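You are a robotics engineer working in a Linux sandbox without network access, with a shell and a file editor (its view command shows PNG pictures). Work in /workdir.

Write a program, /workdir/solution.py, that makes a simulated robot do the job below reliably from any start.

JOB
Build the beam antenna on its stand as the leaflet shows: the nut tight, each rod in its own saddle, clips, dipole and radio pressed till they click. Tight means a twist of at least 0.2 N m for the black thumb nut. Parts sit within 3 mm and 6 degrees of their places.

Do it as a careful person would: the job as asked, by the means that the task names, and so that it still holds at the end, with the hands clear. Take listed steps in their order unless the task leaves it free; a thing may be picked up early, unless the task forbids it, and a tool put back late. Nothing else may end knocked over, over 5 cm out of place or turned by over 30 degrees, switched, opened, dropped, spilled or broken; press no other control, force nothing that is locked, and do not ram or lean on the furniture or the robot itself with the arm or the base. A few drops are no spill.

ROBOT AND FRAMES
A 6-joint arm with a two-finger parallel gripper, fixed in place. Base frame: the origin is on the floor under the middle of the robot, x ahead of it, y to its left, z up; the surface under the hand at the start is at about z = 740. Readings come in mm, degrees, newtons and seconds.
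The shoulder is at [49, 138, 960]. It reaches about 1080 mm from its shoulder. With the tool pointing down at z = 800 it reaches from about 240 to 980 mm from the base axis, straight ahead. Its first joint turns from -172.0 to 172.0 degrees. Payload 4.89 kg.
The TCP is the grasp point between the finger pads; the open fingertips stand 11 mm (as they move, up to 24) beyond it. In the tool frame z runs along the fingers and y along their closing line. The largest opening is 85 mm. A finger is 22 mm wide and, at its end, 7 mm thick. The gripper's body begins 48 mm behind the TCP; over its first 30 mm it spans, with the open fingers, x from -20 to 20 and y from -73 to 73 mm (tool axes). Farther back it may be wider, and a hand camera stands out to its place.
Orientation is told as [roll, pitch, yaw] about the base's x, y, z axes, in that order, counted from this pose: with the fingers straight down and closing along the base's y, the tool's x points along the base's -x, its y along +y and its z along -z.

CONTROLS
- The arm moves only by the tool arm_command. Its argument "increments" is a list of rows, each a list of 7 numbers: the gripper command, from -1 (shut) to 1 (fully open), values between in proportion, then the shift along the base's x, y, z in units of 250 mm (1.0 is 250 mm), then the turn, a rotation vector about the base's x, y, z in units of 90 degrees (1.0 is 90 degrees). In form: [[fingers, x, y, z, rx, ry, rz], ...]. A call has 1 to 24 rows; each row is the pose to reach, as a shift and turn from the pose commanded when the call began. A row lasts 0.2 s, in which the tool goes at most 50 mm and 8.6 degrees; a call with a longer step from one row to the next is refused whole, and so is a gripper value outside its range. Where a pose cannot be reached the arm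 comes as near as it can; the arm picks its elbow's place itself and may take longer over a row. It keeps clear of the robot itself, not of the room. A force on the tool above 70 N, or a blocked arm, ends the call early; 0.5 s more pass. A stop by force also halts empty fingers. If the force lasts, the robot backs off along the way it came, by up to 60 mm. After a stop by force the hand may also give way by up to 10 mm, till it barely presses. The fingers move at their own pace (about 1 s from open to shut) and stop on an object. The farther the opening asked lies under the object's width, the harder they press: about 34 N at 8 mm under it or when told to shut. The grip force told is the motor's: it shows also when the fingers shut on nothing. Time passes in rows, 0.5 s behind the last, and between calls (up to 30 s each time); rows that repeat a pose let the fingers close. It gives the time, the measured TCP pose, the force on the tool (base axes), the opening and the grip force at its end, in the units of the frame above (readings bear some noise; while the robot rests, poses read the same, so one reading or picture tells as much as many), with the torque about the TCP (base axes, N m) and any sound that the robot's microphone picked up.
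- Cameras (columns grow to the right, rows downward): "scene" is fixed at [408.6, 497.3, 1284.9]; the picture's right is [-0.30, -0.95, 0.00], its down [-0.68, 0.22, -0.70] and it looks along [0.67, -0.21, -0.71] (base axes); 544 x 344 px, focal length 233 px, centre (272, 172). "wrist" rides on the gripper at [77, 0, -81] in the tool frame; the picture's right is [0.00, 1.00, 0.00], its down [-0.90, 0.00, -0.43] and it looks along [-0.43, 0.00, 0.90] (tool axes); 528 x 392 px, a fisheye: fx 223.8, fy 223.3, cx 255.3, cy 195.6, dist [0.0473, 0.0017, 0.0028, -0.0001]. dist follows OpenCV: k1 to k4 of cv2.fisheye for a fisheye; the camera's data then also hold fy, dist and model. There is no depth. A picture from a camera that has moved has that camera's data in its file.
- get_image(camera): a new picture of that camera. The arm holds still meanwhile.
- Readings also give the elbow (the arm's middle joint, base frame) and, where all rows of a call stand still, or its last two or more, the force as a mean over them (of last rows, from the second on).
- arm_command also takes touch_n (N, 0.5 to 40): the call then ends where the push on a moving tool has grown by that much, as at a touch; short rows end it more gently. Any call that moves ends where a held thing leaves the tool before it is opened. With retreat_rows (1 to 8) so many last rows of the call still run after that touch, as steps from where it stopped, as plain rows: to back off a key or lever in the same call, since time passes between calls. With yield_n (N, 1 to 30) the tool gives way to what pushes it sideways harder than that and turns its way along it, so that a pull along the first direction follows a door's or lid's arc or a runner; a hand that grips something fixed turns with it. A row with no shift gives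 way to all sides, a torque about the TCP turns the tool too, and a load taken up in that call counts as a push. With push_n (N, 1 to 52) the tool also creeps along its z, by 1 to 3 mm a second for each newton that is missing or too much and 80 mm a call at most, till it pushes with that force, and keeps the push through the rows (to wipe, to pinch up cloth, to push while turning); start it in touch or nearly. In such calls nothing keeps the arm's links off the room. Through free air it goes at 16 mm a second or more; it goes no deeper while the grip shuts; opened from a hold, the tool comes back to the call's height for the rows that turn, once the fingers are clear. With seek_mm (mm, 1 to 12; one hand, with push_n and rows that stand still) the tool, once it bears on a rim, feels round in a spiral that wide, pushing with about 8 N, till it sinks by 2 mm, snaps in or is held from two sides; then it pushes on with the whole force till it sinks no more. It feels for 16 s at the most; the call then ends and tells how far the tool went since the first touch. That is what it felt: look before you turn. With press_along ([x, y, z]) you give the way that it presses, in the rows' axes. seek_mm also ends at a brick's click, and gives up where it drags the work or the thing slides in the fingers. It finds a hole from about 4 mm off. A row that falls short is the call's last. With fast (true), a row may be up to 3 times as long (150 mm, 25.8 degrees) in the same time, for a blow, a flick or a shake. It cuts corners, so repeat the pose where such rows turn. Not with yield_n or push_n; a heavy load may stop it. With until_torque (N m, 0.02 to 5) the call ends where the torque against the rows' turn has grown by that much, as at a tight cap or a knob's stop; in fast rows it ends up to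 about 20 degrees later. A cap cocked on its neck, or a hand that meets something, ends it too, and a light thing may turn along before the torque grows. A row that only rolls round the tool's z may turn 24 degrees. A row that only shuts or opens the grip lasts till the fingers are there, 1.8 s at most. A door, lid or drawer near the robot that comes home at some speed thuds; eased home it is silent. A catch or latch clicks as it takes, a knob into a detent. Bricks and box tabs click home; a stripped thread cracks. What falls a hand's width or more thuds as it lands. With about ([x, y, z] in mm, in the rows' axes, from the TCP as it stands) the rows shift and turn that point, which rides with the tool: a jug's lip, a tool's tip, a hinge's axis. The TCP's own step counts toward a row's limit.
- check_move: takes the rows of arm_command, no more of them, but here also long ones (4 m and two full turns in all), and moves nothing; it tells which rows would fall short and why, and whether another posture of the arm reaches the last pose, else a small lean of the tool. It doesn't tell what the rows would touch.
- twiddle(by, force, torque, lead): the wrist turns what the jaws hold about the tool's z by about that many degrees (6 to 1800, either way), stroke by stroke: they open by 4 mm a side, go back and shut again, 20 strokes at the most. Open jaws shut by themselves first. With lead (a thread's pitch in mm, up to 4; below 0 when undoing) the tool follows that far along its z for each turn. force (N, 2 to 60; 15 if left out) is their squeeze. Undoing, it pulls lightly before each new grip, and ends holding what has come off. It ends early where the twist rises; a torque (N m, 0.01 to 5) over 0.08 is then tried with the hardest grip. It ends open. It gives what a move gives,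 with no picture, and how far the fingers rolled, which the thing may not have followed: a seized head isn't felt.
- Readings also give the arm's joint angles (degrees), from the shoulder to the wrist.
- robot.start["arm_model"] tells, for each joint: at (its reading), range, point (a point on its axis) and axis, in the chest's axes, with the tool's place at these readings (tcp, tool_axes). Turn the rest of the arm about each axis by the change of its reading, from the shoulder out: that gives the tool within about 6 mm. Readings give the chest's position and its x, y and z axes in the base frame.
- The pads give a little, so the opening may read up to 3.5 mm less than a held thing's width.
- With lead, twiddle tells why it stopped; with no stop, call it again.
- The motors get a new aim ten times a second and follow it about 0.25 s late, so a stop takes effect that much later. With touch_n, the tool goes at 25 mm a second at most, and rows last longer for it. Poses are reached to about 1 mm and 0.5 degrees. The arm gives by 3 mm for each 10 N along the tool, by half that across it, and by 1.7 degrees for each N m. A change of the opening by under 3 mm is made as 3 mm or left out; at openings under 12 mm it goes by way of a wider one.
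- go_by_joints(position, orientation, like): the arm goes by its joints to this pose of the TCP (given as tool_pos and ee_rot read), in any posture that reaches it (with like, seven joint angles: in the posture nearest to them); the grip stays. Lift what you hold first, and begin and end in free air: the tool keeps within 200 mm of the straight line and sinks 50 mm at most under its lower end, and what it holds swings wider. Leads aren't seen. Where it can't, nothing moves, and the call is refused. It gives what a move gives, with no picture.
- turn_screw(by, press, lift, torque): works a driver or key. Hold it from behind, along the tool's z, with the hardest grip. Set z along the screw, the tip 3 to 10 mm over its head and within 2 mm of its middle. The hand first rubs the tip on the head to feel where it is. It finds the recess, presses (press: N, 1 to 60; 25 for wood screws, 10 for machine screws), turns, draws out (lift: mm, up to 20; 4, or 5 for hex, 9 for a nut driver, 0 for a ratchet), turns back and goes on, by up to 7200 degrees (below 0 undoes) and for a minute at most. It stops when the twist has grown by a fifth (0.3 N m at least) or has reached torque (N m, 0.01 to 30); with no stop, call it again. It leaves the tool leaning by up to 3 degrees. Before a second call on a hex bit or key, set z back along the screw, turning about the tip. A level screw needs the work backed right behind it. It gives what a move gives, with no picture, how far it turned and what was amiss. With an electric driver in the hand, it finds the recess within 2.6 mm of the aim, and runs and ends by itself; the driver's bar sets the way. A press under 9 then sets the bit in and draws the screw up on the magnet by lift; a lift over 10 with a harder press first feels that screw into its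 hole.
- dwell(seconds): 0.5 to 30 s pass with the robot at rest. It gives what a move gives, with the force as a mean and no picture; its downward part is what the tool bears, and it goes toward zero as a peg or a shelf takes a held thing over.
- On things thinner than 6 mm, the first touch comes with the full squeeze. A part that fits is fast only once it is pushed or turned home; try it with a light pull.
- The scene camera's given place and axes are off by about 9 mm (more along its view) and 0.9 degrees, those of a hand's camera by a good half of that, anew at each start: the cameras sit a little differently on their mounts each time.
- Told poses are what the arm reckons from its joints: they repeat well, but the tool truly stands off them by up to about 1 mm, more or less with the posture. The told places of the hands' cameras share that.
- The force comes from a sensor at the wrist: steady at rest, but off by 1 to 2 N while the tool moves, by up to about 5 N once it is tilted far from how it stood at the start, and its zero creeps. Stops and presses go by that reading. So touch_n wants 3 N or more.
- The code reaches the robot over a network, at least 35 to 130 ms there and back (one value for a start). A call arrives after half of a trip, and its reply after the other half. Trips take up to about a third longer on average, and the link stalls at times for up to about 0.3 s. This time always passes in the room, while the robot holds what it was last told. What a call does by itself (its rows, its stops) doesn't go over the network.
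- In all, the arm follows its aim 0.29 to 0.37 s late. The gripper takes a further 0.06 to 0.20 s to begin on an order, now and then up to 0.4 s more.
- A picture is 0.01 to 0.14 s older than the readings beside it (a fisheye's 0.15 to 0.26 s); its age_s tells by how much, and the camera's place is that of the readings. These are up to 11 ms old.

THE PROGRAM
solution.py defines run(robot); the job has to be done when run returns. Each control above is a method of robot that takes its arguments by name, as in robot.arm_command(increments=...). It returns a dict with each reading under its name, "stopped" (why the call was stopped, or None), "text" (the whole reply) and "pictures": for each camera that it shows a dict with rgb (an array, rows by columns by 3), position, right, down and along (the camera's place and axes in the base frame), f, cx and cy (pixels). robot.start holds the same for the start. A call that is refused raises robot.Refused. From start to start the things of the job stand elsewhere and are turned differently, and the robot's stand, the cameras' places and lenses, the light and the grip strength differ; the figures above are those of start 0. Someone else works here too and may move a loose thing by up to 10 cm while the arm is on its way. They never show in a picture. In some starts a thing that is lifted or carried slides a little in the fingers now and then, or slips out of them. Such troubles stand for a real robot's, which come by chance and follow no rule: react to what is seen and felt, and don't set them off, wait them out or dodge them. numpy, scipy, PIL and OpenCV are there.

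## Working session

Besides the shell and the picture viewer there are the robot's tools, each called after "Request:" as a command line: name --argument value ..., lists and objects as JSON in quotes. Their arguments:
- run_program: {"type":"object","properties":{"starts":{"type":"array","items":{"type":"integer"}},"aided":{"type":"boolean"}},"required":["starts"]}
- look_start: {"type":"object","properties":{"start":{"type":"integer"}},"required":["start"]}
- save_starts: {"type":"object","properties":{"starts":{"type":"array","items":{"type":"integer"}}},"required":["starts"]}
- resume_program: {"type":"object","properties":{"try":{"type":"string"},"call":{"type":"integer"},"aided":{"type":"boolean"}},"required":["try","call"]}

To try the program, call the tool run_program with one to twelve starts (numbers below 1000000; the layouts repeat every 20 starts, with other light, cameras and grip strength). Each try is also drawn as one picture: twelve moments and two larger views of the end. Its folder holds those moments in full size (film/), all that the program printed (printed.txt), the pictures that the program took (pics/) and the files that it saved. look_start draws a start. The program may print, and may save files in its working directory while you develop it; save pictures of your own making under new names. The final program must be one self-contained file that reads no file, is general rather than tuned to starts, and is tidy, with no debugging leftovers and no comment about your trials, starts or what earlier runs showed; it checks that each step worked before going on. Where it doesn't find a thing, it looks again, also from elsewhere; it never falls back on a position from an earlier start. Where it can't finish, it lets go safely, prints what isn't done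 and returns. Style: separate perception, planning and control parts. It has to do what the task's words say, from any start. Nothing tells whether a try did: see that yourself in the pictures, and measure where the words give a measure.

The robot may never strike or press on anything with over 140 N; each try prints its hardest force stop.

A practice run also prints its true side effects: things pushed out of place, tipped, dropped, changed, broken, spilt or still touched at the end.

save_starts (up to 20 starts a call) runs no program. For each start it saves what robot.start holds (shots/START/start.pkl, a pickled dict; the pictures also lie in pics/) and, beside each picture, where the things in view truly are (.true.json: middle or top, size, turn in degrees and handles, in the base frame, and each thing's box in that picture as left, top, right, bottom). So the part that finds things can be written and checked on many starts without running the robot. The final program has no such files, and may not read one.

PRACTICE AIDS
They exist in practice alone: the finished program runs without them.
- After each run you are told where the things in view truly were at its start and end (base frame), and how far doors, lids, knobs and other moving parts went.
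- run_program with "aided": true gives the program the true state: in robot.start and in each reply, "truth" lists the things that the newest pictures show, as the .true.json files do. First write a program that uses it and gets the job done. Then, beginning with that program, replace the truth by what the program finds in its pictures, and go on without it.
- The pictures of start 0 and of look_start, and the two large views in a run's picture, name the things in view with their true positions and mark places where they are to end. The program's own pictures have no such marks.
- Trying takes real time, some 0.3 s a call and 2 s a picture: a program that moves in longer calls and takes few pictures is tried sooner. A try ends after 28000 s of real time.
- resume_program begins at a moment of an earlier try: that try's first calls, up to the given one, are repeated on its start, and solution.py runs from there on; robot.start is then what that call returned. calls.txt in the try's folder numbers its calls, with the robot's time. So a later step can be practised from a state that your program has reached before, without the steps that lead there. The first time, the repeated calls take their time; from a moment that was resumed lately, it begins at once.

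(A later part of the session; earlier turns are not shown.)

```bash
cd /workdir && ls && wc -l src/*.py && cat build.sh && cat src/00_head.py src/10_geometry.py src/20_shapes.py
```

```text
build.sh
dev.py
hooks.py
lg.sh
lib0.py
mont.py
pics
res.sh
runs
shots
show.sh
solution.py
src
start0
tmp
   13 src/00_head.py
  214 src/10_geometry.py
  108 src/20_shapes.py
  247 src/30_camera.py
  150 src/40_finder.py
   50 src/42_calibrate.py
  142 src/43_tumbled.py
  190 src/44_scene.py
   81 src/50_reach.py
   74 src/51_grips.py
  181 src/52_planner.py
  100 src/60_arm.py
   77 src/62_survey.py
  111 src/64_hand.py
  204 src/70_job.py
 1942 total
#!/bin/bash
# build.sh [devfile...] : concatenates src into solution.py; dev files are appended
cd /workdir; cat src/[0-9]*.py > solution.py
if [ $# -gt 0 ]; then cat hooks.py "$@" >> solution.py; fi
python3 -c "import ast;ast.parse(open('solution.py').read())" && wc -l solution.py
"""Builds the beam antenna on its stand, as the leaflet shows."""

import itertools
import math
from dataclasses import dataclass, replace
from functools import cached_property, lru_cache

import cv2
import numpy as np
from scipy import ndimage
from scipy.spatial import cKDTree
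from scipy.spatial.transform import Rotation

# ----------------------------------------------------------------------------
# Geometry: rigid poses are 4x4 matrices; lengths in mm, angles in degrees.
# ----------------------------------------------------------------------------

UP = np.array([0.0, 0.0, 1.0])


def turn(x=0.0, y=0.0, z=0.0):
    """The pose that turns by the rotation vector (x, y, z)."""
    pose = np.eye(4)
    pose[:3, :3] = cv2.Rodrigues(np.radians([x, y, z]))[0]
    return pose


def shift(x=0.0, y=0.0, z=0.0):
    pose = np.eye(4)
    pose[:3, 3] = x, y, z
    return pose


def twist(step):
    """The pose of a 6-vector: a shift, then a rotation vector."""
    return shift(*step[:3]) @ turn(*step[3:])


def untwist(pose):
    return np.r_[pose[:3, 3], Rotation.from_matrix(pose[:3, :3]).as_rotvec(degrees=True)]


def inverse(pose):
    result = np.eye(4)
    result[:3, :3] = pose[:3, :3].T
    result[:3, 3] = -pose[:3, :3].T @ pose[:3, 3]
    return result


def apply(pose, points):
    return np.asarray(points, float) @ pose[:3, :3].T + pose[:3, 3]


def upright(x, y, z, yaw=0.0):
    return shift(x, y, z) @ turn(z=yaw)


def raised(pose, height):
    return shift(z=height) @ pose


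def yaw_of(pose):
    return math.degrees(math.atan2(pose[1, 0], pose[0, 0]))


def wrap(angle, period=360.0):
    return (angle + period / 2) % period - period / 2


def unit(vectors):
    vectors = np.asarray(vectors, float)
    return vectors / np.maximum(np.linalg.norm(vectors, axis=-1, keepdims=True), 1e-9)


def distance(a, b):
    return float(np.linalg.norm(a[:3, 3] - b[:3, 3]))


def angle_between(a, b):
    return math.degrees(math.acos(np.clip(np.dot(unit(a), unit(b)), -1.0, 1.0)))


def lean_of(pose):
    """How far a part is from standing upright."""
    return angle_between(pose[:3, 2], UP)


class Solid:
    """A prism along its own z with a rounded rectangle for its section.

    `look` names the colour by which its outline is found in pictures;
    without one it only hides things and stands in the way.
    """

    def __init__(self, pose, half, radius=0.0, look=None):
        self.pose, self.half = pose, np.asarray(half, float)
        self.radius, self.look = radius, look

    def moved(self, pose):
        return Solid(pose @ self.pose, self.half, self.radius, self.look)

    def gap(self, points):
        """Signed distance of points from the surface."""
        local = np.abs((points - self.pose[:3, 3]) @ self.pose[:3, :3]) - self.half
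        flat = local[..., :2] + self.radius
        side = (np.linalg.norm(np.maximum(flat, 0), axis=-1)
                + np.minimum(flat.max(-1), 0) - self.radius)
        cap = local[..., 2]
        return (np.hypot(np.maximum(side, 0), np.maximum(cap, 0))
                + np.minimum(np.maximum(side, cap), 0))

    def blocks(self, eye, points, grow=0.0):
        """Which of the sight lines from eye to points pass through it."""
        start = (eye - self.pose[:3, 3]) @ self.pose[:3, :3]
        way = (points - eye) @ self.pose[:3, :3]
        way = np.where(np.abs(way) < 1e-9, 1e-9, way)
        half = self.half + grow
        if half.min() <= 0:
            return np.zeros(len(points), bool)
        one, other = (-half - start) / way, (half - start) / way
        enter = np.maximum(np.minimum(one, other).max(1), 0.0)
        leave = np.minimum(np.maximum(one, other).min(1), 1.0)
        if self.radius > 0:
            reach = np.linalg.norm(self.half[:2] - self.radius) + self.radius + grow
            a = (way[:, :2] ** 2).sum(1)
            b = way[:, :2] @ start[:2]
            root = b * b - a * (start[:2] @ start[:2] - reach ** 2)
            span = np.sqrt(np.maximum(root, 0))
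            enter, leave = np.maximum(enter, (-b - span) / a), np.minimum(leave, (-b + span) / a)
        return enter < leave

    def section(self, step):
        """Points round the section, with their outward normals."""
        core = self.half[:2] - self.radius
        points, normals = [], []
        for quarter, signs in enumerate(((1, 1), (-1, 1), (-1, -1), (1, -1))):
            normal = np.array([(1, 0), (0, 1), (-1, 0), (0, -1)][quarter], float)
            along = np.array([-normal[1], normal[0]])
            length = abs(along @ core)
            for share in spaced(2 * length, step):
                points.append(normal * self.half[:2] + along * length * (2 * share - 1))
                normals.append(normal)
            for share in spaced(self.radius * math.pi / 2, step):
                angle = (quarter + share) * math.pi / 2
                normals.append(np.array([math.cos(angle), math.sin(angle)]))
                points.append(core * signs + self.radius * normals[-1])
        return np.reshape(points, (-1, 2)), np.reshape(normals, (-1, 2))

    def skin(self, step):
        """Points spread over the surface."""
        ring = self.section(step)[0]
        corner = self.half[:2] - 0.3 * self.radius
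        ring = np.vstack([ring, corner * [(1, 1), (-1, 1), (-1, -1), (1, -1)]])
        levels = np.linspace(-self.half[2], self.half[2], 2 + int(2 * self.half[2] / step))
        points = [np.c_[ring, np.full(len(ring), z)] for z in levels]
        for scale in spaced(self.half[:2].min(), step):
            points += [np.c_[ring * scale, np.full(len(ring), z)] for z in levels[[0, -1]]]
        return apply(self.pose, np.vstack(points))

    def contour(self, eye, step):
        """Its outline as seen from eye: points, tangents and outward directions."""
        eye = (eye - self.pose[:3, 3]) @ self.pose[:3, :3]
        ring, normals = self.section(step)
        facing = ((eye[:2] - ring) * normals).sum(1) > 0
        points, tangents, outs = [], [], []
        for cap in (1, -1):
            on = facing != (cap * eye[2] > self.half[2])
            zero = np.zeros(on.sum())
            points.append(np.c_[ring[on], zero + cap * self.half[2]])
            tangents.append(np.c_[-normals[on, 1], normals[on, 0], zero])
            outs.append(np.c_[normals[on], zero + cap])
        levels = self.half[2] * (2 * spaced(2 * self.half[2], step) - 1)
        for signs in np.array(((1, 1), (-1, 1), (-1, -1), (1, -1))):
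            centre = (self.half[:2] - self.radius) * signs
            sight = eye[:2] - centre
            spread = math.acos(min(self.radius / max(np.linalg.norm(sight), 1e-9), 1.0))
            for angle in math.atan2(sight[1], sight[0]) + np.array([-spread, spread]):
                normal = np.array([math.cos(angle), math.sin(angle)])
                if spread > 0 and (normal * signs > 0).all():
                    foot = np.tile(centre + self.radius * normal, (len(levels), 1))
                    points.append(np.c_[foot, levels])
                    tangents.append(np.tile(UP, (len(levels), 1)))
                    outs.append(np.tile(np.r_[normal, 0.0], (len(levels), 1)))
        axes = self.pose[:3, :3].T
        return apply(self.pose, np.vstack(points)), np.vstack(tangents) @ axes, np.vstack(outs) @ axes


def spaced(length, step):
    """Shares of a length that stand about a step apart."""
    count = int(round(length / step))
    return (np.arange(count) + 0.5) / max(count, 1)


def block(x, y, z, radius=0.0, look=None):
    """A box from its ranges along x, y and z."""
    low, high = np.sort([x, y, z], axis=1).T
    return Solid(shift(*(low + high) / 2), (high - low) / 2, radius, look)


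def post(x, y, z, radius, look=None):
    """An upright cylinder at (x, y) over the range z."""
    return block((x - radius, x + radius), (y - radius, y + radius), z, radius, look)


def bar(y, z, radius, look=None):
    """A cylinder that lies along y, over the range y, at height z."""
    return post(0, 0, y, radius, look).moved(shift(z=z) @ turn(x=-90))


def placed(solids, pose):
    return [solid.moved(pose) for solid in solids]


@lru_cache(maxsize=None)
def surface_points(solids):
    return np.vstack([np.empty((0, 3)), *(solid.skin(3.0) for solid in solids)])


def points_of(things):
    """Points all over some things, each given as (solids, pose)."""
    return np.vstack([apply(pose, surface_points(tuple(solids))) for solids, pose in things])


def lowest(solids, pose):
    return min(solid.pose[2, 3] - np.abs(solid.pose[2, :3]) @ solid.half for solid in placed(solids, pose))


# ----------------------------------------------------------------------------
# The kit and the hand. A part's origin is the middle of its underside (a
# rod's: the middle of its axis); x runs along the boom, towards its short rods.
# ----------------------------------------------------------------------------

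BENCH_Z = 740.0
HEAD_Z = 55.0                # the stand's head, which bears the boom
STUD_Z = 78.5
PIN_X = 19.0
BAR_Z = 15.0                 # heights on the boom
GROOVE_Z = 18.0
SADDLE_Z = 24.0
PAD_X, PAD_Z = -95.0, 17.0
SADDLE_X = {"red": -150.0, "yellow": -40.0, "green": 42.0, "blue": 96.0, "purple": 150.0}
ROD_LENGTH = {"red": 168.0, "yellow": 146.0, "green": 138.0, "blue": 130.0, "purple": 122.0}
ROD_REST_Z = 19.5            # a rod's axis over the bench, on the rod rest
HOLDER_Z = 17.0              # the radio's holder
DIPOLE_Z = 20.0
FULL_OPENING = 85.0


@dataclass(frozen=True, eq=False)
class Kind:
    """What a part looks like and how it may lie."""
    name: str
    solids: list
    look: str                # the colour by which it is first spotted
    period: float            # it is the same after this turn about z; 0 if it is round
    rests: tuple             # the poses in which it can lie on the bench, the most upright first
    proof: float = 0.8       # so much of its outline must be seen to believe in it
    heights: tuple = (0.0,)  # it is first sought upright at these heights over the bench


def rest(height, x=0.0, y=0.0):
    return shift(z=height) @ turn(x, y)


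def disc(x, z, radius, look):
    return post(x, 0, (z - 0.01, z + 0.01), radius, look)


def boom_solids():
    solids = [block((-168, 168), (-10, 10), (0, BAR_Z)),
              block((PAD_X - 17, PAD_X + 17), (-10, 10), (BAR_Z, PAD_Z)),
              disc(0, BAR_Z, 3.3, "dark"), disc(PIN_X, BAR_Z, 2.7, "dark")]
    for x in SADDLE_X.values():
        solids.append(block((x - 4, x + 4), (-10, 10), (BAR_Z, GROOVE_Z), look="dark"))
        for side in (1, -1):
            solids += [block((x + 3.4 * side, x + 14 * side), (-10, 10), (BAR_Z, SADDLE_Z), look="dark"),
                       post(x + 9 * side, 0, (SADDLE_Z, SADDLE_Z + 5), 2, "dark")]
    return solids + [post(PAD_X + 10 * side, 0, (PAD_Z, PAD_Z + 7), 2.5) for side in (1, -1)]


def rod_kind(colour):
    half = ROD_LENGTH[colour] / 2 - 0.5
    solids = [bar((-half, half), 0, 2.9, colour), bar((12.6, 26), 0, 5.8, colour),
              bar((-26, -12.6), 0, 5.8, colour)]
    return Kind(colour + " rod", solids, colour, 180, (rest(6),), heights=(ROD_REST_Z, 6.0))


STAND = Kind("stand", [block((-44.7, 44.7), (-39.7, 39.7), (2.4, 5.6), 2, "dark"), post(0, 0, (5, 51), 10),
                       block((-25.8, 25.8), (-11.8, 11.8), (51, HEAD_Z + 0.3), look="dark"),
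                       post(0, 0, (HEAD_Z, STUD_Z), 3)], "dark", 180, ())
BOOM = Kind("boom", boom_solids(), "dark", 360, (rest(0), rest(10, x=90), rest(10, x=-90)))
NUT = Kind("nut", [post(0, 0, (3.7, 14.2), 13.8, "dark"), post(0, 0, (0, 3.7), 9, "dark")],
           "dark", 0, (rest(0), rest(14, y=90), rest(14, y=180)), 0.85)
RODS = {colour: rod_kind(colour) for colour in SADDLE_X}
CLIP = Kind("clip", [block((-13.8, 13.8), (-7.85, 7.85), (0.5, 13), 2, "orange"),
                     disc(9, 0.5, 2, "dark"), disc(-9, 0.5, 2, "dark")],
            "orange", 180, (rest(0), rest(8, x=90), rest(14, y=90), rest(13, x=180)), 0.65)
DIPOLE = Kind("dipole", [block((-16.9, 16.9), (-13.9, 13.9), (0, DIPOLE_Z), 3, "plain"),
                         bar((14, 77.6), 11.3, 2.6, "brass"), bar((-77.6, -14), 11.3, 2.6, "brass"),
                         disc(0, DIPOLE_Z + 0.3, 5.3, "brass"), disc(10, 0, 2.8, "dark"), disc(-10, 0, 2.8, "dark")],
              "brass", 180, (rest(0), rest(17, y=90), rest(DIPOLE_Z, y=180)), 0.62)
RADIO = Kind("radio", [post(0, 0, (6.8, 39.3), 9.7, "teal"), post(0, 0, (4.8, 6.8), 9.8, "dark"),
                       post(0, 0, (0, 4.8), 9.7, "teal"), post(0, 0, (39.3, 42), 7.5),
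                       disc(0, 42.2, 4.85, "dark"), post(0, 0, (-9, 0), 2.7)],
             "teal", 0, (rest(10, y=90),), 0.72, (HOLDER_Z,))
ROD_REST = [block((-85, 85), (-50, 50), (0, 10)), block((-85, 85), (39, 47), (0, 21)),
            block((-85, 85), (-47, -39), (0, 21))]
HOLDER = [post(0, 0, (0, HOLDER_Z), 29)]

# The leaflet's order, with each part's seat on the boom.
SEATS = ([(BOOM, shift()), (NUT, shift(z=BAR_Z))]
         + [(RODS[colour], shift(x, 0, GROOVE_Z + 2.7)) for colour, x in SADDLE_X.items()]
         + [(CLIP, shift(x, 0, SADDLE_Z - 1)) for x in SADDLE_X.values()]
         + [(DIPOLE, shift(PAD_X, 0, PAD_Z)), (RADIO, shift(PAD_X, 0, PAD_Z + DIPOLE_Z))])


def finger_length(opening):
    """How far the fingertips stand beyond the TCP; they swing back as they open."""
    return float(np.interp(opening, (0, 17, 30, 50, 70, 85), (24.6, 24.1, 23.3, 20.6, 15.9, 11.0)))


def hand_solids(opening, with_camera=True):
    """The hand in the tool frame."""
    tip, inner = finger_length(opening), opening / 2
    solids = [block((-20, 20), (-73, 73), (-78, -48)), post(0, 0, (-260, -72), 41)]
    for side in (1, -1):
        solids += [block((-11, 11), (side * inner, side * (inner + 7)), (tip - 38, tip)),
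                   block((-8, 8), (side * (inner + 7), side * (inner + 15)), (tip - 38, tip - 4)),
                   block((-19, 19), (side * (inner + 3), side * (inner + 20)), (-48, tip - 36)),
                   block((-15, 15), (side * (inner + 15), side * min(inner + 42, 73)), (-48, tip - 41))]
    if with_camera:
        solids += [block((40, 100), (-25, 25), (-125, -68)), block((-64, -35), (-25, 25), (-140, -78))]
    return solids
```

```bash
cd /workdir && cat src/30_camera.py src/40_finder.py
```

```text
# ----------------------------------------------------------------------------
# Perception: the hand camera and the fitting of shapes to its pictures.
# ----------------------------------------------------------------------------

class Mount:
    """Where the hand camera sits: as the robot tells it, and the fitted correction."""

    def __init__(self):
        self.error = np.zeros(6)
        self._told = []

    def tool(self, camera, reading):
        """The tool's pose that goes with a told camera pose, free of one reading's noise."""
        self._told.append(inverse(reading) @ camera)
        first = self._told[0]
        mean = np.mean([untwist(inverse(first) @ told) for told in self._told], axis=0)
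        return camera @ inverse(first @ twist(mean))


def told_camera_pose(picture):
    pose = shift(*picture["position"])
    axes = np.array([picture["right"], picture["down"], picture["along"]], float).T
    left, _, right = np.linalg.svd(axes)
    pose[:3, :3] = left @ right
    return pose


class View:
    """One picture of the hand camera, with the hand as it stood."""

    def __init__(self, picture, mount, tool, opening):
        self.rgb = np.asarray(picture["rgb"], np.float32)
        self.mount, self.opening = mount, opening
        self.told = told_camera_pose(picture)
        self.tool = mount.tool(self.told, tool)
        self.focal = np.array([picture["f"], picture.get("fy", picture["f"])], float)
        self.centre = np.array([picture["cx"], picture["cy"]], float)
        self.lens = np.r_[1.0, picture["dist"]][::-1]
        self.covers = placed(hand_solids(opening, with_camera=False), tool)
        self.white = self._white()

    def _white(self):
        """The colour of the grey bench, scaled to a mean of one."""
        rows, columns = self.rgb.shape[:2]
        pixels = self.rgb[rows // 6:rows // 2 + 30:3, columns // 5:-columns // 5:3].reshape(-1, 3)
        level = pixels.mean(1)
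        tint = pixels / np.maximum(level, 1.0)[:, None]
        grey = (level > 45) & (level < 235) & (tint[:, 0] - tint[:, 2] < 0.22) & (np.ptp(tint, axis=1) < 0.4)
        return np.median(tint[grey], axis=0) if grey.sum() > 200 else np.ones(3, np.float32)

    def camera(self, error=None):
        return self.told @ twist(self.mount.error if error is None else error)

    @property
    def eye(self):
        return self.camera()[:3, 3]

    def project(self, points, error=None):
        camera = self.camera(error)
        local = (points - camera[:3, 3]) @ camera[:3, :3]
        off = np.maximum(np.hypot(local[..., 0], local[..., 1]), 1e-9)
        angle = np.arctan2(off, local[..., 2])
        scale = angle * np.polyval(self.lens, angle ** 2) / off
        return self.centre + self.focal * local[..., :2] * scale[..., None]

    def ray(self, pixels):
        flat = (np.asarray(pixels, float) - self.centre) / self.focal
        bent = np.maximum(np.linalg.norm(flat, axis=-1, keepdims=True), 1e-9)
        angle = bent
        for _ in range(8):
            angle = bent / np.polyval(self.lens, angle ** 2)
        local = np.concatenate([flat * np.sin(angle) / bent, np.cos(angle)], axis=-1)
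        return local @ self.camera()[:3, :3].T

    def framed(self, pixels, margin=6):
        rows, columns = self.rgb.shape[:2]
        inside = (pixels > margin).all(-1) & (pixels < np.array([columns, rows]) - margin).all(-1)
        return inside & (np.linalg.norm(pixels - self.centre, axis=-1) < 1.08 * self.focal[0])

    def shows(self, points, others=(), margin=1.5):
        """Which points lie in the picture with neither the hand nor other solids before them."""
        seen = self.framed(self.project(points))
        for solid in [*self.covers, *others]:
            seen &= ~solid.blocks(self.eye, points, margin)
        return seen

    @cached_property
    def clear(self):
        """1 at the pixels in which the hand hides nothing."""
        rows, columns = self.rgb.shape[:2]
        pixels = np.stack(np.meshgrid(np.arange(1.5, columns, 4), np.arange(1.5, rows, 4)), -1)
        clear = self.shows(self.eye + 400 * self.ray(pixels.reshape(-1, 2)))
        return cv2.resize(clear.reshape(pixels.shape[:2]).astype(np.uint8), (columns, rows),
                          interpolation=cv2.INTER_NEAREST)

    def sample(self, pixels, smooth=cv2.INTER_CUBIC):
        """White-balanced colours at a 2-D array of pixel positions."""
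        pixels = pixels.astype(np.float32)
        return cv2.remap(self.rgb, pixels[..., 0], pixels[..., 1], smooth,
                         borderMode=cv2.BORDER_REPLICATE) / self.white


# Across the outline of a thing, this mix of red, green and blue falls outwards.
EDGE_MIX = {
    "dark": (-0.3, -0.5, -0.2),
    "orange": (1.0, -0.5, -0.5),
    "red": (1.0, -0.8, -0.2),
    "yellow": (0.4, 0.6, -1.0),
    "green": (-0.8, 1.0, -0.2),
    "blue": (-0.7, -0.3, 1.0),
    "purple": (0.3, -1.0, 0.7),
    "teal": (-1.0, 0.5, 0.5),
    "brass": (0.6, 0.4, -1.0),
    "plain": (0.3, 0.5, 0.2),
}
EDGE_STEP = 0.5


class Outline:
    """A shape's visible outline in one view, and the edges found across it."""

    def __init__(self, view, solids, pose, reach, others=()):
        self.view = view
        self.points, tangents, outs, self.looks = self._visible(solids, pose, others)
        self.count = len(self.points)
        if not self.count:
            return
        world = apply(pose, self.points)
        self.pixels = view.project(world)
        along = unit(view.project(world + 0.2 * tangents @ pose[:3, :3].T) - self.pixels)
        normals = np.c_[-along[:, 1], along[:, 0]]
        outward = view.project(world + 0.2 * outs @ pose[:3, :3].T) - self.pixels
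        self.normals = normals * np.where((normals * outward).sum(1) < 0, -1, 1)[:, None]
        self._scan(along, reach)

    def _visible(self, solids, pose, others):
        eye = apply(inverse(pose), self.view.eye)
        step = max(1.2, np.linalg.norm(eye) / 110)
        pieces = [(solid.look, *solid.contour(eye, step)) for solid in solids if solid.look]
        looks = np.concatenate([[piece[0]] * len(piece[1]) for piece in pieces])
        points, tangents, outs = (np.vstack([piece[k] for piece in pieces]) for k in (1, 2, 3))
        sight = unit(points - eye)
        aside = unit(np.cross(sight, tangents))
        aside *= np.sign((aside * outs).sum(1))[:, None]
        beside = points + 0.6 * step * aside
        seen = self.view.shows(apply(pose, points), others)
        seen &= np.linalg.norm(np.cross(sight, tangents), axis=1) > 0.3
        for solid in solids:
            seen &= ~solid.blocks(eye, points - 0.8 * sight, -0.2)
            alike = looks == solid.look
            seen[alike] &= ~solid.blocks(eye, (beside + 150 * sight)[alike])
        return points[seen], tangents[seen], outs[seen], looks[seen]

    def _scan(self, along, reach):
        """Measures how steeply each point's colour falls along its normal."""
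        self.offsets = np.arange(-reach - 3, reach + 3 + EDGE_STEP / 2, EDGE_STEP)
        line = self.pixels[:, None] + self.offsets[None, :, None] * self.normals[:, None]
        colours = sum(self.view.sample(line + side * along[:, None]) for side in (-0.8, 0, 0.8)) / 3
        signal = np.einsum("nkc,nc->nk", colours, np.array([EDGE_MIX[look] for look in self.looks]))
        fall = -ndimage.gaussian_filter1d(signal, 0.7 / EDGE_STEP, axis=1, order=1, mode="nearest")
        plain = self.looks == "plain"
        fall[plain] = np.abs(fall[plain])
        level = ndimage.uniform_filter1d(colours.mean(2), 7, axis=1, mode="nearest")
        self.fall = fall / EDGE_STEP
        self.strength = np.clip(self.fall / (0.09 * level + 3.0), 0, None)

    def support(self, moves):
        """How well edges bear out the outline when its points move so far along their normals."""
        index = np.rint((moves - self.offsets[0]) / EDGE_STEP).astype(int)
        found = np.tanh(self.strength)[np.arange(self.count), np.clip(index, 0, len(self.offsets) - 1)]
        return (found * (index >= 0) * (index < len(self.offsets))).sum(-1)

    def edges(self, reach):
        """For each point, the offset of the best edge within reach and how sure it is."""
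        left, middle, right = self.fall[:, :-2], self.fall[:, 1:-1], self.fall[:, 2:]
        offsets, strength = self.offsets[1:-1], self.strength[:, 1:-1]
        peak = (middle >= left) & (middle > right) & (np.abs(offsets) <= reach)
        best = np.argmax(peak * strength * np.exp(-(offsets / reach) ** 2), axis=1)
        pick = np.arange(self.count), best
        bend = np.minimum(left[pick] - 2 * middle[pick] + right[pick], -1e-6)
        found = offsets[best] + EDGE_STEP * np.clip(0.5 * (left[pick] - right[pick]) / bend, -1, 1)
        return found, peak[pick] * np.clip((strength[pick] - 0.3) / 0.7, 0, 1)

    def across(self, pose, error=None):
        """How far another pose or mount error moves the points along their normals."""
        return ((self.view.project(apply(pose, self.points), error) - self.pixels) * self.normals).sum(1)

    def slopes(self, pose):
        moves = [self.across(pose @ twist(0.05 * axis)) for axis in np.eye(6)]
        return (moves - self.across(pose)).T / 0.05

    def mount_slopes(self, pose):
        moves = [self.across(pose, self.view.mount.error + 0.05 * axis) for axis in np.eye(6)]
        return (moves - self.across(pose)).T / 0.05


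@dataclass
class Fit:
    pose: np.ndarray
    share: float
    count: int

    def good(self, share=0.5, count=15):
        return self.share >= share and self.count >= count


def edge_weights(found, sure, tolerance):
    return sure / (1 + (found / tolerance) ** 2) ** 2


def search_pose(views, solids, pose, spans, others=()):
    """Tries a grid of poses; spans gives the half range of each of the six freedoms."""
    outlines = [o for o in (Outline(view, solids, pose, 14, others) for view in views) if o.count]
    if not outlines:
        return pose
    slopes = [outline.slopes(pose) for outline in outlines]
    pixels_per_unit = np.maximum(np.percentile(np.abs(np.vstack(slopes)), 90, axis=0), 1e-3)
    axes = [np.linspace(-span, span, 1 + 2 * min(math.ceil(span * rate), 8))
            for span, rate in zip(spans, pixels_per_unit)]
    steps = np.stack(np.meshgrid(*axes, indexing="ij"), -1).reshape(-1, 6)
    scores = sum(outline.support(steps @ slope.T) for outline, slope in zip(outlines, slopes))
    return pose @ twist(steps[np.argmax(scores)])


def refine_pose(views, solids, pose, freedom, others=(), anchor=None):
    """Fits a shape to the edges; freedom is the spread allowed about the anchor's six axes."""
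    anchor = pose if anchor is None else anchor
    stiffness = 1 / np.maximum(freedom, 1e-3) ** 2
    share, count = 0.0, 0
    for reach in (3.0, 2.5, 2.0, 1.5, 1.5):
        outlines = [o for o in (Outline(view, solids, pose, reach, others) for view in views) if o.count]
        if not outlines:
            return Fit(pose, 0.0, 0)
        found, sure = np.hstack([outline.edges(reach) for outline in outlines])
        slopes = np.vstack([outline.slopes(pose) for outline in outlines])
        slopes = np.c_[slopes, np.ones(len(slopes))]
        prior, off = np.r_[stiffness, 1 / 0.3 ** 2], np.r_[untwist(inverse(anchor) @ pose), 0.0]
        step = np.zeros(7)
        for _ in range(4):
            weights = edge_weights(found - slopes @ step, sure, reach / 2) / 0.7 ** 2
            step = np.linalg.solve((slopes.T * weights) @ slopes + np.diag(prior),
                                   (slopes.T * weights) @ found - prior * off)
        pose = pose @ twist(step[:6])
        share, count = float(np.mean(sure * (np.abs(found - slopes @ step) < 0.9))), len(found)
    return Fit(pose, share, count)


# ----------------------------------------------------------------------------
# Perception: finding parts on the bench and in the hand.
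# ----------------------------------------------------------------------------

# Hue (degrees), its tolerance, and the least saturation.
COLOURS = {
    "red": (0, 11, 0.35),
    "orange": (20, 9, 0.52),
    "yellow": (44, 8, 0.45),
    "brass": (44, 10, 0.22),
    "green": (130, 24, 0.16),
    "teal": (176, 16, 0.30),
    "blue": (223, 18, 0.28),
    "purple": (277, 24, 0.20),
}
LYING = np.array([20.0, 20.0, 0.3, 0.0, 0.0, 20.0])


def colour_score(colours, look):
    """From 0 to 1: how well white-balanced colours (rows, columns, 3) match a look."""
    hue, saturation, value = cv2.split(cv2.cvtColor(np.clip(colours, 0, None).astype(np.float32),
                                                    cv2.COLOR_RGB2HSV))
    middle, tolerance, low = COLOURS[look]
    return (np.clip(2.0 - 1.5 * np.abs(wrap(hue - middle)) / tolerance, 0, 1)
            * np.clip((saturation - low) / 0.12 + 0.5, 0, 1) * (value > 22))


class Plan:
    """A view laid flat on level planes round a point; columns run along x, rows along y."""

    def __init__(self, view, middle, radius, cell):
        self.view, self.cell = view, cell
        steps = np.arange(-radius, radius + cell / 2, cell)
        self.xy = np.stack(np.meshgrid(middle[0] + steps, middle[1] + steps), -1)

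    def layer(self, z):
        """The colours on the plane at height z, and where they are to be trusted."""
        points = np.dstack([self.xy, np.full(self.xy.shape[:2], z)])
        pixels = self.view.project(points).astype(np.float32)
        seen = cv2.remap(self.view.clear, pixels[..., 0], pixels[..., 1], cv2.INTER_NEAREST) > 0
        seen &= unit(self.view.eye - points)[..., 2] > 0.5
        return self.view.sample(pixels, cv2.INTER_LINEAR), seen

    def score(self, z, look):
        """From 0 to 1 where the plane at height z shows a look; NaN where it isn't seen."""
        colours, seen = self.layer(z)
        if look != "dark":
            return np.where(seen, colour_score(colours, look), np.nan)
        level = colours.max(2)
        coarse = cv2.resize(level, None, fx=self.cell / 8, fy=self.cell / 8, interpolation=cv2.INTER_AREA)
        ground = ndimage.gaussian_filter(ndimage.percentile_filter(coarse, 65, size=17), 2)
        ground = cv2.resize(ground, level.shape[::-1], interpolation=cv2.INTER_LINEAR)
        grey = np.ptp(colours, axis=2) < 0.3 * level + 6
        return np.where(seen, np.clip((0.85 - level / (ground + 1)) / 0.3, 0, 1) * grey, np.nan)

    def bare(self):
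        """1 where the bench shows plain and grey, 0 where it doesn't; NaN where it isn't seen."""
        colours, seen = self.layer(BENCH_Z)
        level = colours.mean(2) + 10
        smooth = ndimage.gaussian_gradient_magnitude(np.log(level), 1.0) < 0.035
        grey = ndimage.uniform_filter(np.ptp(colours, axis=2) / level, 3) < 0.2
        return np.where(seen, smooth & grey, np.nan)


def footprint(solids, look, cell):
    """Points inside the coloured parts of a shape seen from above, and in a band round them."""
    points = np.vstack([solid.skin(cell) for solid in solids if solid.look == look])
    points = points[points[:, 2] < points[:, 2].min() + 45]
    size = int(np.linalg.norm(points[:, :2], axis=1).max() / cell + 12 / cell)
    mask = np.zeros((2 * size + 1, 2 * size + 1), bool)
    index = np.rint(points[:, :2] / cell).astype(int) + size
    mask[index[:, 1], index[:, 0]] = True
    mask = ndimage.binary_closing(mask)
    away = ndimage.distance_transform_edt(~mask) * cell
    band = (away > 2.5) & (away < 8)
    return mask.astype(np.float32), band.astype(np.float32), np.percentile(points[:, 2], (15, 85))


def spot(plan, kind, height, count):
    """Rough poses where a kind's footprint best matches its colour, the best first."""
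    inside, band, levels = footprint(kind.solids, kind.look, plan.cell)
    score = np.mean([plan.score(BENCH_Z + height + z, kind.look) for z in levels], axis=0)
    score = np.nan_to_num(score - 0.4).astype(np.float32)
    template = inside / inside.sum() - band / band.sum()
    size = len(template) // 2
    turns = math.ceil(math.radians(kind.period) * size / 2.5)
    best, best_yaw = np.full(score.shape, -1.0, np.float32), np.zeros(score.shape)
    for yaw in np.linspace(0, kind.period, max(turns, 1), endpoint=False):
        turned = cv2.warpAffine(template, cv2.getRotationMatrix2D((size, size), -yaw, 1), template.shape)
        match = cv2.filter2D(score, -1, turned, borderType=cv2.BORDER_CONSTANT)
        best_yaw[match > best] = yaw
        best = np.maximum(best, match)
    peaks = np.argwhere((best == ndimage.maximum_filter(best, int(18 / plan.cell))) & (best > 0.22))
    peaks = sorted(map(tuple, peaks), key=lambda peak: -best[peak])[:count]
    return [upright(*plan.xy[peak], BENCH_Z + height, best_yaw[peak]) for peak in peaks]


def freedom_of(kind, freedom):
    """Takes the meaningless turn away from a round part's freedoms."""
    return np.asarray(freedom, float) * [1, 1, 1, 1, 1, kind.period > 0]


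def colour_share(view, kind, pose, others=()):
    """How much of what the view shows of a shape has its colour."""
    if kind.look not in COLOURS:
        return 1.0
    outline = Outline(view, kind.solids, pose, 1, others)
    if not outline.count or not (outline.looks == kind.look).any():
        return 0.0
    inner = (outline.pixels - 1.5 * outline.normals)[outline.looks == kind.look]
    return float(np.mean(colour_score(view.sample(inner[None]), kind.look) > 0.3))


def seen_share(view, kind, pose, others=()):
    points = np.vstack([solid.skin(6) for solid in kind.solids if solid.look])
    return float(np.mean(view.shows(apply(pose, points), others, 0.0)))


def fit_level(views, solids, pose, spans, freedom, others, pivot):
    """Searches and refines a pose with its spans and freedom told along the base's axes, about a pivot."""
    level = shift(*pivot)
    tumble = inverse(level) @ pose
    solids = placed(solids, tumble)
    start = search_pose(views, solids, level, spans, others) if np.any(spans) else level
    fit = refine_pose(views, solids, start, freedom, others)
    return replace(fit, pose=fit.pose @ tumble)


def fit_lying(views, kind, pose, others=(), freedom=LYING):
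    """Fits a part that lies within a few millimetres of a pose."""
    size = np.linalg.norm(surface_points(tuple(kind.solids)), axis=1).max()
    mask = freedom_of(kind, np.ones(6)) if lean_of(pose) < 10 else 1.0
    spans = np.array([5, 5, 0, 0, 0, math.degrees(3.5 / size)])
    return fit_level(views, kind.solids, pose, mask * spans, mask * freedom, others, pose[:3, 3])


def find(view, kind, middle, radius, others=(), count=4, freedom=LYING):
    """All things of a kind that the view shows round a point, the surest first."""
    cell = max(1.0, (view.eye[2] - BENCH_Z) / 200) * (2 if kind in (BOOM, STAND) else 1)
    plan = Plan(view, middle, radius, cell)
    fits = []
    for height in kind.heights:
        for rough in spot(plan, kind, height, count):
            fit = fit_lying([view], kind, rough, others, freedom)
            if (fit.good(0.55) and seen_share(view, kind, fit.pose, others) > 0.45
                    and colour_share(view, kind, fit.pose, others) > 0.5):
                fits.append(fit)
    return sorted(fits, key=lambda fit: -fit.share)
```

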